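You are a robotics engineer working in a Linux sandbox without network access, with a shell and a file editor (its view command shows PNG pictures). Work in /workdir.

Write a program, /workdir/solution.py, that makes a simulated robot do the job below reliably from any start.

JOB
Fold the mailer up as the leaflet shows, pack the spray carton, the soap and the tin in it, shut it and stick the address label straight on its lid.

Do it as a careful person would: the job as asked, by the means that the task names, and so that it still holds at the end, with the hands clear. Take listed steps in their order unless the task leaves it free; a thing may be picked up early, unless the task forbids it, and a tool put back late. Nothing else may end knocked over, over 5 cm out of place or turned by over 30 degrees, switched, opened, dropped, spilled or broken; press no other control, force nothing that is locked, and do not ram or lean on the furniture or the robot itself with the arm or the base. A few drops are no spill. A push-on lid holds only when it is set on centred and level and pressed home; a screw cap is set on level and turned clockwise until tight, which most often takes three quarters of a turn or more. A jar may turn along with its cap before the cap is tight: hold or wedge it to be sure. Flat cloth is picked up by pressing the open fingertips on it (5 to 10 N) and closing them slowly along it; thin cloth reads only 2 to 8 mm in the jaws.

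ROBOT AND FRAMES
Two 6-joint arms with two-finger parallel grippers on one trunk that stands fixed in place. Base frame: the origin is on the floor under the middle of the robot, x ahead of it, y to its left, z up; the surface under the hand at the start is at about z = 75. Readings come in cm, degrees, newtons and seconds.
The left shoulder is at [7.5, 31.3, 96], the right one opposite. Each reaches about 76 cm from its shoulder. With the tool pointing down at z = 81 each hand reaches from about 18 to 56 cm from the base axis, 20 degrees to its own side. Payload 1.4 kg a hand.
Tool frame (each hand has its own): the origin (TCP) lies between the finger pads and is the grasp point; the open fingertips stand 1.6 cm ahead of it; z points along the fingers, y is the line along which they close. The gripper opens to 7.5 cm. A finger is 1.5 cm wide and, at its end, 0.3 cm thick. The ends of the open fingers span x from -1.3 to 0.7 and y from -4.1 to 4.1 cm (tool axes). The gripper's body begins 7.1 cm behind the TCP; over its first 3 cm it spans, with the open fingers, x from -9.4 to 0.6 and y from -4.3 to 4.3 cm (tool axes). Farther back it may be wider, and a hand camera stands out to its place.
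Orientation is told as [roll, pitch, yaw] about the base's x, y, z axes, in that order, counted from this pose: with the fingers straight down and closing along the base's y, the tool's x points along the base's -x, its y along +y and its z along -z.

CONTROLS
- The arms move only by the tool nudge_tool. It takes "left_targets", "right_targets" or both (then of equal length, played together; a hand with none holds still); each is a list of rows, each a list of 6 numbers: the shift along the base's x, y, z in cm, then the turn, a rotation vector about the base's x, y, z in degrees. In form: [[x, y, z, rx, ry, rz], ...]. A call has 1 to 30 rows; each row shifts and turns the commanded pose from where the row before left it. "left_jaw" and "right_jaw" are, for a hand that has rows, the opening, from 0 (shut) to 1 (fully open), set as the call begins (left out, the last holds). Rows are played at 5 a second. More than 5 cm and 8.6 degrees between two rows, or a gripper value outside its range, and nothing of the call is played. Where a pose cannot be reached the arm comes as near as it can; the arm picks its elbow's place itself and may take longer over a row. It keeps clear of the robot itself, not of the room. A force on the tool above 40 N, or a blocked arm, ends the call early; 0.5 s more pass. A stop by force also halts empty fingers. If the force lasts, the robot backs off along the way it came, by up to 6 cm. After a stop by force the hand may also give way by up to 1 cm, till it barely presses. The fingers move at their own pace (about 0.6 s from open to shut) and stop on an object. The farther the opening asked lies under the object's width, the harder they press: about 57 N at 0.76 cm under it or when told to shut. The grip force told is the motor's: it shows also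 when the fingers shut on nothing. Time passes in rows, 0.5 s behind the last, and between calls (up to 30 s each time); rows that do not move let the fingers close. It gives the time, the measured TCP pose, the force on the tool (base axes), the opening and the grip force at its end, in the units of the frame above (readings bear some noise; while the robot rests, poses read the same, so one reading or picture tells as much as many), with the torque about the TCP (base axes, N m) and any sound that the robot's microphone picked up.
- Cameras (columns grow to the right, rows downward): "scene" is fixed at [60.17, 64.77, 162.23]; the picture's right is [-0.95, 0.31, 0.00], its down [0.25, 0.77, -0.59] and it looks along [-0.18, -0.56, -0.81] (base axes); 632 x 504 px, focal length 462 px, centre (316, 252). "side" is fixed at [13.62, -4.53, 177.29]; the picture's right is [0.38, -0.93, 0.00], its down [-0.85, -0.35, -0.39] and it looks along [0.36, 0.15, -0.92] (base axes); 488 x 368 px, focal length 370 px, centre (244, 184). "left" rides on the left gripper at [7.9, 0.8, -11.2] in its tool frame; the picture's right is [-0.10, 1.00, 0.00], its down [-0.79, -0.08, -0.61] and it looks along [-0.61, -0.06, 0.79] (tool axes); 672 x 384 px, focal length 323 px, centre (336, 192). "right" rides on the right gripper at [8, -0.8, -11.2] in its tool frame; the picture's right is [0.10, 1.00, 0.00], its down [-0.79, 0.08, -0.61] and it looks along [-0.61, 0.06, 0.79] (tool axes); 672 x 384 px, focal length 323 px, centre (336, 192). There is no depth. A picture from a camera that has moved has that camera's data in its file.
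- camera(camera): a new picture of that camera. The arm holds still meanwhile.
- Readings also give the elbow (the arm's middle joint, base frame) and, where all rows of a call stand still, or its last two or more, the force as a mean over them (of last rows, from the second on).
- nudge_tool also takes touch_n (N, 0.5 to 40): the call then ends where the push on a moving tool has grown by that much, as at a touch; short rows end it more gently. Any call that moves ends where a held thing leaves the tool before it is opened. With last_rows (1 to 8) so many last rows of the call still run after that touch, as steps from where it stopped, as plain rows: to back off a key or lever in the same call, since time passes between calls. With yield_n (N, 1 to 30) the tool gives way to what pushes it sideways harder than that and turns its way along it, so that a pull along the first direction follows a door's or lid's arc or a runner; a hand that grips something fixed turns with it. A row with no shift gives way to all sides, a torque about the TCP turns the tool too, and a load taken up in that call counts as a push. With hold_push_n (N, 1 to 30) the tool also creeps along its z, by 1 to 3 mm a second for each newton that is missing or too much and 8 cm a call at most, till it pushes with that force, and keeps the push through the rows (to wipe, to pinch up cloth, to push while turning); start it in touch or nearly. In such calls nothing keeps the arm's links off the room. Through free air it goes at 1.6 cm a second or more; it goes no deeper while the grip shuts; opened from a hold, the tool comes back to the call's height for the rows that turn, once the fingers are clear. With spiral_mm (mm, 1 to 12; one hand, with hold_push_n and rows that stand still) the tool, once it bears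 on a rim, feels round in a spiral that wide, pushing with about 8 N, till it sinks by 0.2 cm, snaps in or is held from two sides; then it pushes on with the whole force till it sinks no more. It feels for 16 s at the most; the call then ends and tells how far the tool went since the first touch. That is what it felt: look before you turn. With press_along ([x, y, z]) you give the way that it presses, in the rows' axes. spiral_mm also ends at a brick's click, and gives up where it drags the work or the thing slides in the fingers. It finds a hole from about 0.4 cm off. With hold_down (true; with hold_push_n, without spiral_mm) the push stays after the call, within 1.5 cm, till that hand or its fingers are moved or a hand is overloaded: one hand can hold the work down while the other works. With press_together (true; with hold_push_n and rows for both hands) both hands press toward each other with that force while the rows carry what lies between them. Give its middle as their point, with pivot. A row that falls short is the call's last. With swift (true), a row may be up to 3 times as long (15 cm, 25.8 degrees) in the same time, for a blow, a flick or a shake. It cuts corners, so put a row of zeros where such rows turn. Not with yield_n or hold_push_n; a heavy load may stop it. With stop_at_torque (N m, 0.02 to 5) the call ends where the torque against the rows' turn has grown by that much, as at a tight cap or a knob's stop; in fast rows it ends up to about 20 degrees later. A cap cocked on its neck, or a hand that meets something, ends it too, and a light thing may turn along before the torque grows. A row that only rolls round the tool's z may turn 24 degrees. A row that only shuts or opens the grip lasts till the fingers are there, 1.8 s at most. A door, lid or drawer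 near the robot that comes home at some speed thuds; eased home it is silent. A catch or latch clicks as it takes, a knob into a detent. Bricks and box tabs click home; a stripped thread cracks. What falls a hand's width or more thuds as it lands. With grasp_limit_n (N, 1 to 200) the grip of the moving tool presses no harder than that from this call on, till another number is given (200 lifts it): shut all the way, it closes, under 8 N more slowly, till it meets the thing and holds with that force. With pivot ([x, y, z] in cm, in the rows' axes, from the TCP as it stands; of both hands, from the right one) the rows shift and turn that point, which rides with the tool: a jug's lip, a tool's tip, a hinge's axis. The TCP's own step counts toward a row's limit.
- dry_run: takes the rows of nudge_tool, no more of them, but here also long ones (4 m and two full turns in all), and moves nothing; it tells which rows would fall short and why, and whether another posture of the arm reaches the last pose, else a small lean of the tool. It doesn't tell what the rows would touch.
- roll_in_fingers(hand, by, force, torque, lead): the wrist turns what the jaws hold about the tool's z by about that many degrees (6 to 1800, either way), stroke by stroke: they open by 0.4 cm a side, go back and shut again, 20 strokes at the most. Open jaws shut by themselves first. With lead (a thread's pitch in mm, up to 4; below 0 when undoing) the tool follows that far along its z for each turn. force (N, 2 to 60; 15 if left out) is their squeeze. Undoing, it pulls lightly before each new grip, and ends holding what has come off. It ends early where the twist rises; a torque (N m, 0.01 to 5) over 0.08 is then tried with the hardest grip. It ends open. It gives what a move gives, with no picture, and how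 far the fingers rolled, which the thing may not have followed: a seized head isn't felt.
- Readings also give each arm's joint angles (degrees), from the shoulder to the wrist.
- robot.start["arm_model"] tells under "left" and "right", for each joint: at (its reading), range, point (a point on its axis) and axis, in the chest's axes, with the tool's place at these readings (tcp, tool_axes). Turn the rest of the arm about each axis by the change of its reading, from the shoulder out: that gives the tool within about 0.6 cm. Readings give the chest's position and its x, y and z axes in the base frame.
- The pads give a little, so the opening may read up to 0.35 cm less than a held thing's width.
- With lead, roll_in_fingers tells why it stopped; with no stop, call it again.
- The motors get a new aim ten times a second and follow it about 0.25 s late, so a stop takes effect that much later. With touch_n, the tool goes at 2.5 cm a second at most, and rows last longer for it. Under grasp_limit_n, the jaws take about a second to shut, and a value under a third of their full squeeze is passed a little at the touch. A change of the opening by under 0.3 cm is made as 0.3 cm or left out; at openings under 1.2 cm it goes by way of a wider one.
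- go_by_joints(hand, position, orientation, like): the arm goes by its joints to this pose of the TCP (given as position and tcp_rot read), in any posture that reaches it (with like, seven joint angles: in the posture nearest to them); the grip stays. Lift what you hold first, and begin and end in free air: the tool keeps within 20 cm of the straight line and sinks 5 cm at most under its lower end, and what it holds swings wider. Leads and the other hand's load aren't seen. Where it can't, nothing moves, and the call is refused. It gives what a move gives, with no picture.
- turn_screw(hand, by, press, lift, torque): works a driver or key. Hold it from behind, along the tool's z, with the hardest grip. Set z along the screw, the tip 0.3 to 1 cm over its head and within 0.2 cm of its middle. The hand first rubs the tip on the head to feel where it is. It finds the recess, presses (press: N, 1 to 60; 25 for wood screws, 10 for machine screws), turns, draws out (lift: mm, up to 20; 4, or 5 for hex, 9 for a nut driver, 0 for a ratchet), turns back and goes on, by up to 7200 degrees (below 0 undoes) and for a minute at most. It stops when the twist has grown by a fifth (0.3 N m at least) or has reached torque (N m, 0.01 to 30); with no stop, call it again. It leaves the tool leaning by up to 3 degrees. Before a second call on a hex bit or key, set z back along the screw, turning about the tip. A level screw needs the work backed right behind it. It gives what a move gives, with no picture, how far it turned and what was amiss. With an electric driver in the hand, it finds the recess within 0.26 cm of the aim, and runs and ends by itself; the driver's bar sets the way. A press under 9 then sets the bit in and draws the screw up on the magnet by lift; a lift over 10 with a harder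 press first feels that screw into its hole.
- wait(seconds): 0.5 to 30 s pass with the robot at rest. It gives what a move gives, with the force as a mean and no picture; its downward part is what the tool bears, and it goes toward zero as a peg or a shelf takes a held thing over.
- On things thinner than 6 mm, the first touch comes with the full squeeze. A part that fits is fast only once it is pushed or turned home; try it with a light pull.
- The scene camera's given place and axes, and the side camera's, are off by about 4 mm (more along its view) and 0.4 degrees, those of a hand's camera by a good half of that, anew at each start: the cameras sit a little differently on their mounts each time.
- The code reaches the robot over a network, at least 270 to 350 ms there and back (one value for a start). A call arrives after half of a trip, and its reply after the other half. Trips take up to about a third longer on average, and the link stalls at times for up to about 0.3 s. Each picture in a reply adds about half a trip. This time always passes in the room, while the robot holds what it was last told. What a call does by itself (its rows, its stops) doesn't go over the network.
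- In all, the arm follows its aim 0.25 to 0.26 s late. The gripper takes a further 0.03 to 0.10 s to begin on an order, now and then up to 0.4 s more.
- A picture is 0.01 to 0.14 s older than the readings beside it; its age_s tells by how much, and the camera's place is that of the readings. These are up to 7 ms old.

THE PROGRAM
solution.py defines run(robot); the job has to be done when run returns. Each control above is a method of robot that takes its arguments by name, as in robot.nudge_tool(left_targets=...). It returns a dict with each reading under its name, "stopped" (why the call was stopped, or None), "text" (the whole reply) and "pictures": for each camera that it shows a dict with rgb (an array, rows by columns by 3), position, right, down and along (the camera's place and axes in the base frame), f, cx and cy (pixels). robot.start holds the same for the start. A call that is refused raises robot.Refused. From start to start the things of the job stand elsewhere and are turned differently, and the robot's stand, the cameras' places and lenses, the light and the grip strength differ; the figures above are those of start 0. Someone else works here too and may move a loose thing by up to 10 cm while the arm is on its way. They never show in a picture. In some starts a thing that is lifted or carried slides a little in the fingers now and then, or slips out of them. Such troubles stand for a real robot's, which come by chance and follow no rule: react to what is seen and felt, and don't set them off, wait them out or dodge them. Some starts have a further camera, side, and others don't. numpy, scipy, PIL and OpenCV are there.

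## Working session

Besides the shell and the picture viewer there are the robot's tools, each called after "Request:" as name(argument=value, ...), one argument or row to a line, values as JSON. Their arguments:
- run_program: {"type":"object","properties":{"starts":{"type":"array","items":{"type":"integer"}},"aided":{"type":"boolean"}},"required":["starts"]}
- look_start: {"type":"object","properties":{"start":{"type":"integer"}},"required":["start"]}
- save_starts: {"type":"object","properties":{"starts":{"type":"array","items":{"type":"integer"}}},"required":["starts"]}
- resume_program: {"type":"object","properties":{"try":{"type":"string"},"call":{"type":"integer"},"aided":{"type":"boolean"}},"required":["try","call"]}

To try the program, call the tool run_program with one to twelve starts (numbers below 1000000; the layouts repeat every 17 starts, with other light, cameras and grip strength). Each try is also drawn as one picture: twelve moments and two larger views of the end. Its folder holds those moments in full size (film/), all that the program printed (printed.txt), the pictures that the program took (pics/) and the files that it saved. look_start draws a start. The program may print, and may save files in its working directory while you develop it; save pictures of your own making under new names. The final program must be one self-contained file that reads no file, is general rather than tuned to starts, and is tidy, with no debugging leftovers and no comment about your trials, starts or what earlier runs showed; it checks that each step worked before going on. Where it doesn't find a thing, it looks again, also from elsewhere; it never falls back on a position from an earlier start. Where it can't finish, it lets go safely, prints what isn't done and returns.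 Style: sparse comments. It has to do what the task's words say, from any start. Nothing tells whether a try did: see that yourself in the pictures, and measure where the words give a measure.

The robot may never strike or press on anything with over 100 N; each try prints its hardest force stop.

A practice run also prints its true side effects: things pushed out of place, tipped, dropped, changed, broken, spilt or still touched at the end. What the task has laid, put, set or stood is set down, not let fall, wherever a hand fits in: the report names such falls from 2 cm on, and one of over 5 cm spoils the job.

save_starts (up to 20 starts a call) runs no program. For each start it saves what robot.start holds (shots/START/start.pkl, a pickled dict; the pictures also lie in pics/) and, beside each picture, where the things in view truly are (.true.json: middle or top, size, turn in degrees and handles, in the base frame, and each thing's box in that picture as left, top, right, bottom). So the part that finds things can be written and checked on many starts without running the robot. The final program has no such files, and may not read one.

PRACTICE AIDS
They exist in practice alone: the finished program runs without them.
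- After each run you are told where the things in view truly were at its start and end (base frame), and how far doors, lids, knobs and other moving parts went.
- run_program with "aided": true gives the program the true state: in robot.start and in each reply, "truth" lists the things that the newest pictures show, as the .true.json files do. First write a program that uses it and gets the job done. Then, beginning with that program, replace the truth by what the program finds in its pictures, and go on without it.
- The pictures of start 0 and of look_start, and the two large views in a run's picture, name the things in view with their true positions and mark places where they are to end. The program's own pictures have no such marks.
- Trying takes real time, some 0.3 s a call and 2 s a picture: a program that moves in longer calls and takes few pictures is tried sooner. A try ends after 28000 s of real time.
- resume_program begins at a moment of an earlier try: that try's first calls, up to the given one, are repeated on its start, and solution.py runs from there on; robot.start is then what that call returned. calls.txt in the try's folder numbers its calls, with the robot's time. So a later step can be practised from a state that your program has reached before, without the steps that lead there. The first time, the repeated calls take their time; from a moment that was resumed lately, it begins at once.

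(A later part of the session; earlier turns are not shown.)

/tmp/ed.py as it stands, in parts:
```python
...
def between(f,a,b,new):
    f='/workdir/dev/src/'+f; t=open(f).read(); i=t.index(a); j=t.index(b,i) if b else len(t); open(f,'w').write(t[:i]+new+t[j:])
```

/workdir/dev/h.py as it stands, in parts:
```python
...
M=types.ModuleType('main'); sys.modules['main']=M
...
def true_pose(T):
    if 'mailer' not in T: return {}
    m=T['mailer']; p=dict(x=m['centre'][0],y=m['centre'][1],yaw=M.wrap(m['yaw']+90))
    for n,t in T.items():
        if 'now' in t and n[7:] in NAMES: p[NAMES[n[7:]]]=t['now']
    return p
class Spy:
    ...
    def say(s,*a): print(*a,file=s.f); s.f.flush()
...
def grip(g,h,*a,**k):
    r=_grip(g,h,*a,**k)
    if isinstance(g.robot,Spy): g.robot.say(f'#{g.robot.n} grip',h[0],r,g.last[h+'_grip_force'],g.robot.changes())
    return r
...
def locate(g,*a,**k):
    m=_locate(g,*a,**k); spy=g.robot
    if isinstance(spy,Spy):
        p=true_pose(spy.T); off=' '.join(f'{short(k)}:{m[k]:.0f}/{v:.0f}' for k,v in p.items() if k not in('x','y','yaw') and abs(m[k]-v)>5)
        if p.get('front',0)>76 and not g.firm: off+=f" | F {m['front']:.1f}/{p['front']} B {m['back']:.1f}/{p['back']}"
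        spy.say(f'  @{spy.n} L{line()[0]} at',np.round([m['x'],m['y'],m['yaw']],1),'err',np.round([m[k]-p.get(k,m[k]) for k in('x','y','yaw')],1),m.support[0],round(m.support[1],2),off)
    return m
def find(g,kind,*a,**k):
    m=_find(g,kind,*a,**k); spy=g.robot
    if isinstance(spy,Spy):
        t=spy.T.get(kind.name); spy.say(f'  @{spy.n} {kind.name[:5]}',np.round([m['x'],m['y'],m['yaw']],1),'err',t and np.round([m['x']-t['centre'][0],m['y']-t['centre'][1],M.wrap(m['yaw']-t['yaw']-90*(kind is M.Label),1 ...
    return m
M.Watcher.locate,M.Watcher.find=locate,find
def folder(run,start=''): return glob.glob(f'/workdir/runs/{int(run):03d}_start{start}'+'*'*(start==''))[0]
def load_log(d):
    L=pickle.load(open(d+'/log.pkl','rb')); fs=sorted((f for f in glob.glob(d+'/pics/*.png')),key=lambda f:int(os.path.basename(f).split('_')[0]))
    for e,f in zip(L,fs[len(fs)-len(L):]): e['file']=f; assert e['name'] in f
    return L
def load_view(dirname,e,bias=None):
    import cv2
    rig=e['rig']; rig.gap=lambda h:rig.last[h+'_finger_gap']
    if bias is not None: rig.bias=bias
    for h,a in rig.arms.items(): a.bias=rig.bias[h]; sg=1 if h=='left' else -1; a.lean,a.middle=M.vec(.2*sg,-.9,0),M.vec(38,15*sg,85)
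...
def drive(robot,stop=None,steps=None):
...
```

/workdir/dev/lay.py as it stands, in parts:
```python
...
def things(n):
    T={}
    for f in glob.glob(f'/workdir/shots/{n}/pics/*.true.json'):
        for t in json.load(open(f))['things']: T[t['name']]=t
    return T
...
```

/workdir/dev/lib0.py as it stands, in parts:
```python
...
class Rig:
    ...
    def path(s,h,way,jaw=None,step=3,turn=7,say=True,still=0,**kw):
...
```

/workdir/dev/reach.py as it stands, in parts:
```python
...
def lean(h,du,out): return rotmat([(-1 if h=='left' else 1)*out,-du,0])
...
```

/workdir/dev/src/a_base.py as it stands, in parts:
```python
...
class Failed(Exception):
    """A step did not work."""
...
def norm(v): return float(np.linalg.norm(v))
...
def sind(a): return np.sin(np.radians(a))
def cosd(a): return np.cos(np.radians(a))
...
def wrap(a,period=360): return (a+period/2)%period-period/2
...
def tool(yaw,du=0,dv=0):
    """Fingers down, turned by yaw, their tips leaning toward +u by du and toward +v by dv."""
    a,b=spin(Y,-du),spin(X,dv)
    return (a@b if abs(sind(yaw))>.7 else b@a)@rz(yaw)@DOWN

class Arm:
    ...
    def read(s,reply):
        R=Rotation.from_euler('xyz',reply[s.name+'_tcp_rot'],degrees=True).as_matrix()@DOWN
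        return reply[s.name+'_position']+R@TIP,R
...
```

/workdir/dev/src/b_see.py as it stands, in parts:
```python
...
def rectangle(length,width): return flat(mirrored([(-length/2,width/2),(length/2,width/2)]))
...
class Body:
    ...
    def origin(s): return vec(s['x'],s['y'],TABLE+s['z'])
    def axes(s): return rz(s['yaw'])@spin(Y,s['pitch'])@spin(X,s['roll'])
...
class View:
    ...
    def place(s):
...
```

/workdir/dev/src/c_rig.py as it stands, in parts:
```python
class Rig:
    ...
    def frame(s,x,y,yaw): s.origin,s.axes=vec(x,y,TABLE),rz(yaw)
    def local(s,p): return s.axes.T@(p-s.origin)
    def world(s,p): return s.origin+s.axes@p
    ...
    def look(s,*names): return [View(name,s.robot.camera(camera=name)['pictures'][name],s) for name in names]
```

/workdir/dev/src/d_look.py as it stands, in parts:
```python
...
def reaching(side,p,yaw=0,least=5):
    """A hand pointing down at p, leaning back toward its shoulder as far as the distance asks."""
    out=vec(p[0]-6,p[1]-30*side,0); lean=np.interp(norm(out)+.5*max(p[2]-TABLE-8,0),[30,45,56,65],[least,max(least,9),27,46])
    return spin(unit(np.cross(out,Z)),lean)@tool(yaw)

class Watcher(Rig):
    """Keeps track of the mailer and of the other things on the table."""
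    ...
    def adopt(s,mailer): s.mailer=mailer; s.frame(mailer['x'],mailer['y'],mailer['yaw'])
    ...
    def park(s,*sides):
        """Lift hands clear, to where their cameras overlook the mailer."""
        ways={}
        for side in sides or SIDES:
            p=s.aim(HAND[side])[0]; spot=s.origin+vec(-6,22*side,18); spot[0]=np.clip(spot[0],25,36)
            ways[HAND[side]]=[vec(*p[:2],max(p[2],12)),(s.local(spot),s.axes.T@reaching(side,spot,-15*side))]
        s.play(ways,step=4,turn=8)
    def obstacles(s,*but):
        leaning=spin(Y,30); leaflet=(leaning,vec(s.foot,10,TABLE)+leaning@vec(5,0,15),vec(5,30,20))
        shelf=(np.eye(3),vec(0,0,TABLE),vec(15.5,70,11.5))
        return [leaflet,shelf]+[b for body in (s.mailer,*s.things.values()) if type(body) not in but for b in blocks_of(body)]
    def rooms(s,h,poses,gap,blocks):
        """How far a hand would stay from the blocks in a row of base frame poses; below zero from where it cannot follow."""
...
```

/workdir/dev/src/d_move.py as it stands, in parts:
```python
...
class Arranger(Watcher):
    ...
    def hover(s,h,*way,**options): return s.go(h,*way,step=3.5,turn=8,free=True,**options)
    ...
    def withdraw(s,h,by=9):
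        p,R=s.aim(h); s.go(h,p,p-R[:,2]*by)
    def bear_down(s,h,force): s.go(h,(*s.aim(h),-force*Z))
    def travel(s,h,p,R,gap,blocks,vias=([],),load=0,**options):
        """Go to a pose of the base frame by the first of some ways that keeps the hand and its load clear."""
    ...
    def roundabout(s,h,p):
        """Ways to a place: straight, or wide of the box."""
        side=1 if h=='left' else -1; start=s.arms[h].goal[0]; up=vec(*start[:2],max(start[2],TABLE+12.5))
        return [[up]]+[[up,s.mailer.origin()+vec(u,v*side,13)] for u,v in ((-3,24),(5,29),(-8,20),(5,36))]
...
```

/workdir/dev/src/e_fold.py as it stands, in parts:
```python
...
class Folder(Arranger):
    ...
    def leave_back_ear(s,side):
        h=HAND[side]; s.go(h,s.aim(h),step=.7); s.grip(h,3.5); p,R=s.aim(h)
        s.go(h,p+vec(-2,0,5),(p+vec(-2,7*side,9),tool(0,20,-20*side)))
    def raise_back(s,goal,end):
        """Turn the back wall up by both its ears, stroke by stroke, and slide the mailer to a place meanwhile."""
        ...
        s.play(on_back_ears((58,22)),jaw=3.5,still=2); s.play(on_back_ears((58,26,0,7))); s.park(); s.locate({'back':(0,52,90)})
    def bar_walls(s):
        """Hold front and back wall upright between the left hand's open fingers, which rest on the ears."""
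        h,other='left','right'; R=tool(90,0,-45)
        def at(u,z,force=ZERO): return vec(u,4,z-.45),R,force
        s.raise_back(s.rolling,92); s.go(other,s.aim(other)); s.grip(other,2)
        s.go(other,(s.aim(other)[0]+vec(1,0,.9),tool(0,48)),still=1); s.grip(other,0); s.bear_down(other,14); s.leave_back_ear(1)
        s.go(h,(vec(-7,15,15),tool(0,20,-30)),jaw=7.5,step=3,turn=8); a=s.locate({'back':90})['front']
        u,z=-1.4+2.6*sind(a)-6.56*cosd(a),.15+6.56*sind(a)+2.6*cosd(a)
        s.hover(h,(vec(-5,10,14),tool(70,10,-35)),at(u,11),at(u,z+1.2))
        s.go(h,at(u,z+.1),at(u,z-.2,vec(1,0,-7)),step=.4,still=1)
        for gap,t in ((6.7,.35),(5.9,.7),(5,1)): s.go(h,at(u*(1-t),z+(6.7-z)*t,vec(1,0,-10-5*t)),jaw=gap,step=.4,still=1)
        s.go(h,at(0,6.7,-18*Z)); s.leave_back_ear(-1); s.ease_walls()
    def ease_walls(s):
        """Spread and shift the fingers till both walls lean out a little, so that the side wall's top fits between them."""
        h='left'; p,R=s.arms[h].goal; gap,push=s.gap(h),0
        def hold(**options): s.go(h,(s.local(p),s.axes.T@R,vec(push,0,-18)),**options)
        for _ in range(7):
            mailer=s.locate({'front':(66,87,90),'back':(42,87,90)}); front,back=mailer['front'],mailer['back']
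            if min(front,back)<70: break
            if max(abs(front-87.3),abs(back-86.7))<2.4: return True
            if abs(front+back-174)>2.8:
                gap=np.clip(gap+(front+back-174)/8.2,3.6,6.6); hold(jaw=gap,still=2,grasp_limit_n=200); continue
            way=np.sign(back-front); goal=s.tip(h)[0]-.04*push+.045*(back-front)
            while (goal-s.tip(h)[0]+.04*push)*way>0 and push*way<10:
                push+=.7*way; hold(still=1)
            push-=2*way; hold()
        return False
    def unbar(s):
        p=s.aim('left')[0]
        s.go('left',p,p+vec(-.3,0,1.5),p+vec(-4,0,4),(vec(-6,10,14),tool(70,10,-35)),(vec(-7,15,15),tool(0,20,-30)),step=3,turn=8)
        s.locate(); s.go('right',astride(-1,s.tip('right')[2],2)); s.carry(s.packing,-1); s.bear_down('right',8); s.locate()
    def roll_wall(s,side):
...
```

View /tmp/m.png

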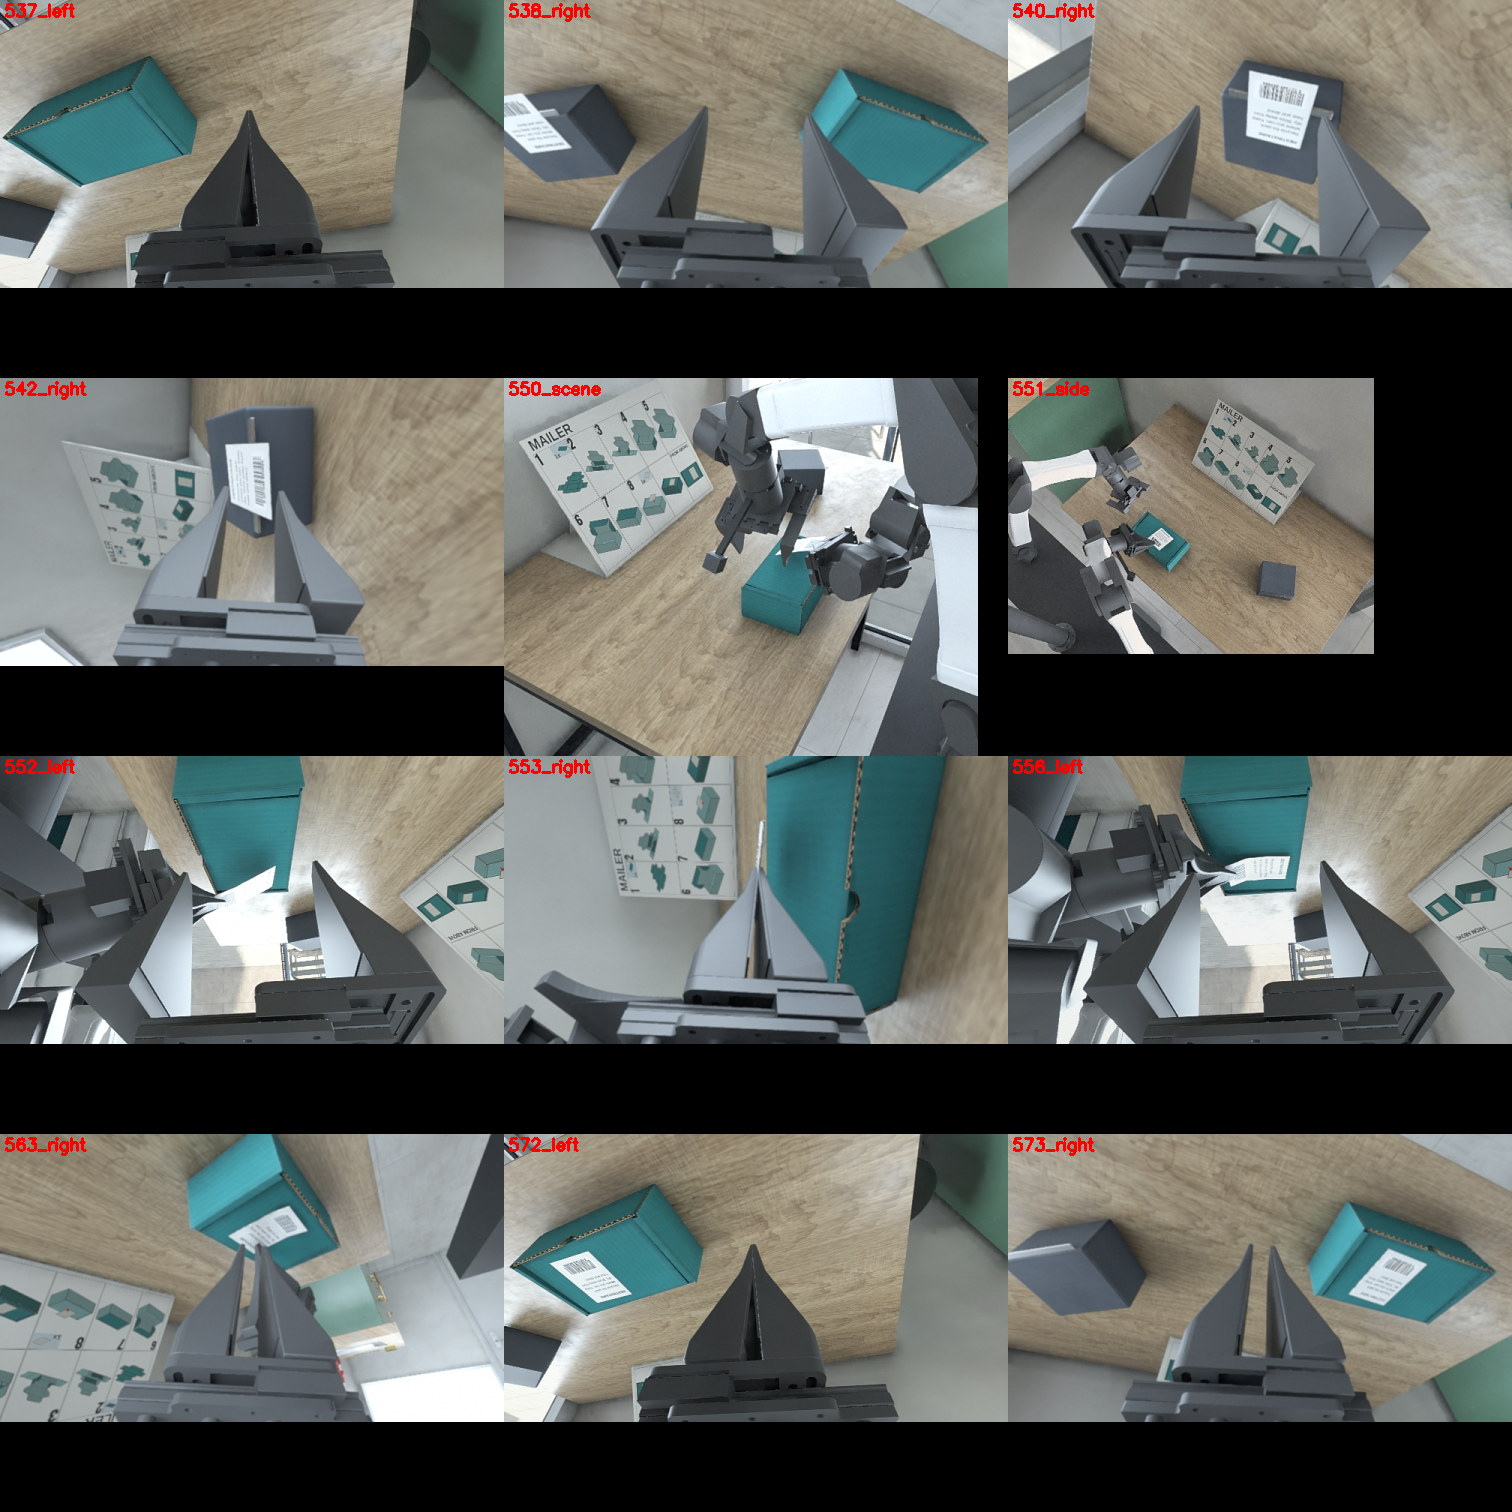

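```bash
cd /workdir; cat > dev/src/g_label.py <<'EOF'
LABEL_V,LID_TOP,PINCH=-1.9,7.2,2.7

class Sticker(Label):
    """The label off its feeder, placed by the spot where it is pinched."""
    shape=[rectangle(8,6)+PINCH*X]

class Labeller(Closer):
    """Peels the label off its feeder and sticks it on the lid."""
    def label_grasp(s,label):
        """How the right hand can pinch the label's free end, and then lay it on the lid: its turn to the label, roll and lean."""
        R,blocks=label.axes(),s.obstacles(Label); p=label.origin()+R@vec(-PINCH,0,7.5); best=(-9,)
        for turn,roll,du in ((turn,roll,du) for du in (62,48) for turn in (0,-20,20,-35,35,-50) for roll in (90,-90)):
            taking,laying=R@rz(turn)@tool(roll,du),s.axes@rz(turn)@tool(roll,68)
            room=min(*s.rooms('right',[(p+R@d,taking) for d in (ZERO,vec(-4,0,3),vec(1.3,0,6))],3,blocks),
                     *s.rooms('right',[(s.world(vec(u,LABEL_V,z)),laying) for u,z in ((-PINCH,12),(-6,9))],3,blocks[:2]))
            best=max(best,(room-abs(turn)/100-(62-du)/30-.2*(roll<0),turn,roll,du))
        if best[0]<-.5: raise Failed('the label is out of reach')
        return best[1:]
    def peel(s):
        """Pinch the label's free end and lift it off the feeder; tell the hand's turn to it, and its roll."""
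        h='right'; s.hover(h,s.aim(h)[0]*[1,1,0]+16*Z)
        for _ in range(4):
            label=s.things[Label]; p=label.origin()+label.axes()@vec(-5,0,15); p[0]=max(p[0],29)
            s.travel(h,p,reaching(-1,p,label['yaw'],15),7.5,s.obstacles(),s.roundabout(h,p),jaw=7.5)
            label=s.find(Label,s.look(h),label.origin()); turn,roll,du=s.label_grasp(label)
            R=label.axes()@rz(turn)@tool(roll,du); p=label.origin()+label.axes()@vec(-4-PINCH,0,10.5)
            s.travel(h,p,R,3,s.obstacles(),[[],[p+4*Z],[p+vec(3,0,7)]],jaw=3)
            was,label=label,s.find(Label,s.look(h),label.origin())
            if norm(label.origin()-was.origin())<1.5: break
        s.frame(label['x'],label['y'],label['yaw'])
        s.hover(h,(vec(-2.5-PINCH,0,7.5),rz(turn)@tool(roll,du))); s.go(h,vec(-PINCH,0,7.5),step=1,free=True); s.grip(h,0,20)
        s.go(h,vec(.4-PINCH,0,9.5),step=.5); s.go(h,vec(1.3-PINCH,0,12),vec(1.3-PINCH,0,13.5),step=.7); s.adopt(s.mailer)
        return turn,roll
    def see_label(s,views,p,pitch):
        """The label near a place of the mailer's frame, or None."""
        x,y,z=s.world(p)-TABLE*Z; spread=dict(x=1,y=1,z=.3,yaw=8,pitch=.4*pitch+1)
        fits=[fit(Sticker(x=x,y=y,z=z,yaw=s.mailer['yaw']+turn,pitch=pitch),views,spread) for turn in (0,-14,14)]
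        label=max(fits,key=lambda label:label.support[0])
        return label if label.support[0]>25 else None
    def take_label(s):
        """Bring the label over the lid, and turn and shift the hand till the label hangs straight over its place."""
        h,other='right','left'; over=vec(-PINCH,LABEL_V,LID_TOP+4.5)
        for _ in range(3):
            turn,roll=s.peel(); p=s.world(over)
            s.travel(h,p,s.axes@rz(turn)@tool(roll,68),0,s.obstacles(Label),[[],[s.world(vec(0,-14,14))]])
            s.hover(other,(vec(2,12,16),tool(-90)),vec(2,5,16),jaw=7.5); s.locate()
            for _ in range(3):
                label=s.see_label(s.look(other,*s.fixed),s.tip(h),22)
                if label is None: break
                p,R=s.aim(h); miss,skew=(s.local(label.origin())-over)*[1,1,0],label['yaw']-s.mailer['yaw']
                if norm(miss)<.5 and abs(skew)<2: return
                s.go(h,(p-miss,rz(-skew)@R),still=1)
            else: return
            s.park(1)
        raise Failed('the label did not come off its feeder')
    def stick_label(s):
        """Lay the label on the lid, hold its far end down, slide the fingers off it and press it on all over."""
        h,other='right','left'; held=s.aim(h)[0]*[1,1,0]+LID_TOP*Z
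        def at(u,z=0,v=0): return vec(u,LABEL_V+v,LID_TOP+z)
        s.go(h,held+vec(.2,0,3),free=True); s.go(h,held+vec(.2,0,2),held+vec(.05,0,1),held+.4*Z,step=.4)
        s.hover(other,(at(2.3,5,3),tool(-90,0,-35)),at(2.3,1.5),jaw=0); s.go(other,at(2.3),(at(2.3),None,-8*Z),step=.5,still=2)
        s.go(h,held+.9*Z,jaw=1,still=2,grasp_limit_n=200); s.go(h,held+vec(-1.3,0,.9),step=.3); s.go(h,held+vec(-3.8,0,1.5),step=.6)
        s.go(h,(vec(-4,-14,16),tool(0,10,30)),step=3,turn=8)
        for u in (2.3,0,-2.6):
            s.go(other,s.aim(other)[0],s.aim(other)[0]+1.5*Z,at(u,1.5),jaw=0,step=1); s.go(other,at(u),(at(u),None,-8*Z),step=.6,still=2)
        s.withdraw(other,7); s.park(); s.locate(); label=s.see_label(s.look(*s.arms,*s.fixed),at(-PINCH),0)
        if label is None or abs(label['yaw']-s.mailer['yaw'])>5: raise Failed('the label does not lie straight on the lid')
EOF
cat > dev/src/h_job.py <<'EOF'
class Job(Labeller):
    def steps(s):
        return [('survey',),('clear_table',),('drag',),('raise_flaps',1),('raise_flaps',-1),('crease_back',),('fold_front',),('bar_walls',),
                ('roll_wall',-1),('seat_wall',-1),('unbar',),('roll_wall',1),('seat_wall',1),('leave_walls',),('pack',Carton),('pack',Tin),('pack',Soap),('place_box',SHUTTING),
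                ('fold_wings',),('crease_tuck',),('shut',),('take_label',),('stick_label',)]
EOF
cat > /tmp/e.py <<'EOF'
import sys; sys.path.insert(0,'/tmp'); from ed import *
between('e_fold.py','    def bar_walls(s):','    def ease_walls(s):','''    def lay_bar(s):
        """Stand the back wall up, lay the left hand's open fingers on the left ears and draw the front wall up by closing them."""
        h,other='left','right'; R=tool(90,0,-45)
        def at(u,z,force=ZERO): return vec(u,4,z-.45),R,force
        s.raise_back(s.rolling,92); s.go(other,s.aim(other)); s.grip(other,2)
        s.go(other,(s.aim(other)[0]+vec(1,0,.9),tool(0,48)),still=1); s.grip(other,0); s.bear_down(other,14); s.leave_back_ear(1)
        s.go(h,(vec(-7,15,15),tool(0,20,-30)),jaw=7.5,step=3,turn=8); a=s.locate({'back':90})['front']
        u,z=-1.4+2.6*sind(a)-6.56*cosd(a),.15+6.56*sind(a)+2.6*cosd(a)
        s.hover(h,(vec(-5,10,14),tool(70,10,-35)),at(u,11),at(u,z+1.2))
        s.go(h,at(u,z+.1),at(u,z-.2,vec(1,0,-7)),step=.4,still=1)
        for gap,t in ((6.7,.35),(5.9,.7),(5,1)): s.go(h,at(u*(1-t),z+(6.7-z)*t,vec(1,0,-10-5*t)),jaw=gap,step=.4,still=1)
        s.go(h,at(0,6.7,-18*Z)); s.leave_back_ear(-1)
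    def lift_bar(s):
        p=s.aim('left')[0]
        s.go('left',p,p+vec(-.3,0,1.5),p+vec(-4,0,4),(vec(-6,10,14),tool(70,10,-35)),(vec(-7,15,15),tool(0,20,-30)),step=3,turn=8)
    def bar_walls(s):
        """Hold front and back wall nearly upright with the left hand alone."""
        for _ in range(3):
            s.lay_bar()
            if s.ease_walls(): return
            s.lift_bar(); s.park(); s.locate({'front':(36,68,90),'back':(24,46,90)})
        raise Failed('the front and back wall did not stay up')
''')
between('e_fold.py',"        p=s.aim('left')[0]\n        s.go('left',p,p+vec(-.3,0,1.5),p+vec(-4,0,4),(vec(-6,10,14),tool(70,10,-35)),(vec(-7,15,15),tool(0,20,-30)),step=3,turn=8)\n        s.locate(); s.go('right'",'s.locate(); s.go(','        s.lift_bar(); ')
sub('e_fold.py',"            push-=2*way; hold()\n        return False","            push-=2*way; hold()\n        return 83.5<min(front,back) and max(front,back)<91")
t=open('/workdir/dev/h.py').read()
t=t.replace("M.Watcher.locate,M.Watcher.find=locate,find\n","""M.Watcher.locate,M.Watcher.find=locate,find
_see=M.Labeller.see_label
def see(g,*a):
    m=_see(g,*a); spy=g.robot
    if isinstance(spy,Spy):
        t=spy.T.get('address label'); p=true_pose(spy.T)
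        spy.say(f' label {spy.n}',m and (np.round(g.local(m.origin()+m.axes()@M.X*M.PINCH),1),round(m['yaw']-g.mailer['yaw'],1),round(m['pitch']),m.support[0],round(m.support[1],2)),'true',t and (np.round(M.rz(-p['yaw'])@(np.array(t['centre'])-[p['x'],p['y'],75]),1),round(M.wrap(t['yaw']+90-p['yaw']),1)))
    return m
M.Labeller.see_label=see
""")
open('/workdir/dev/h.py','w').write(t)
EOF
python3 /tmp/e.py; grep -n -A3 "def unbar" dev/src/e_fold.py; cat > solution.py <<'EOF'
import sys; sys.path.insert(0,'/workdir/dev'); import h
def run(robot): h.drive(robot)
EOF
python3 -c "
import sys; sys.path.insert(0,'/workdir/dev'); import h"
```

```text
162:    def unbar(s):
163-        s.lift_bar(); s.locate(); s.go('right',astride(-1,s.tip('right')[2],2)); s.carry(s.packing,-1); s.bear_down('right',8); s.locate()
164-    def roll_wall(s,side):
165-        """Lift a side panel, roll it over the ears and pinch it down till its tabs click into the base."""
```

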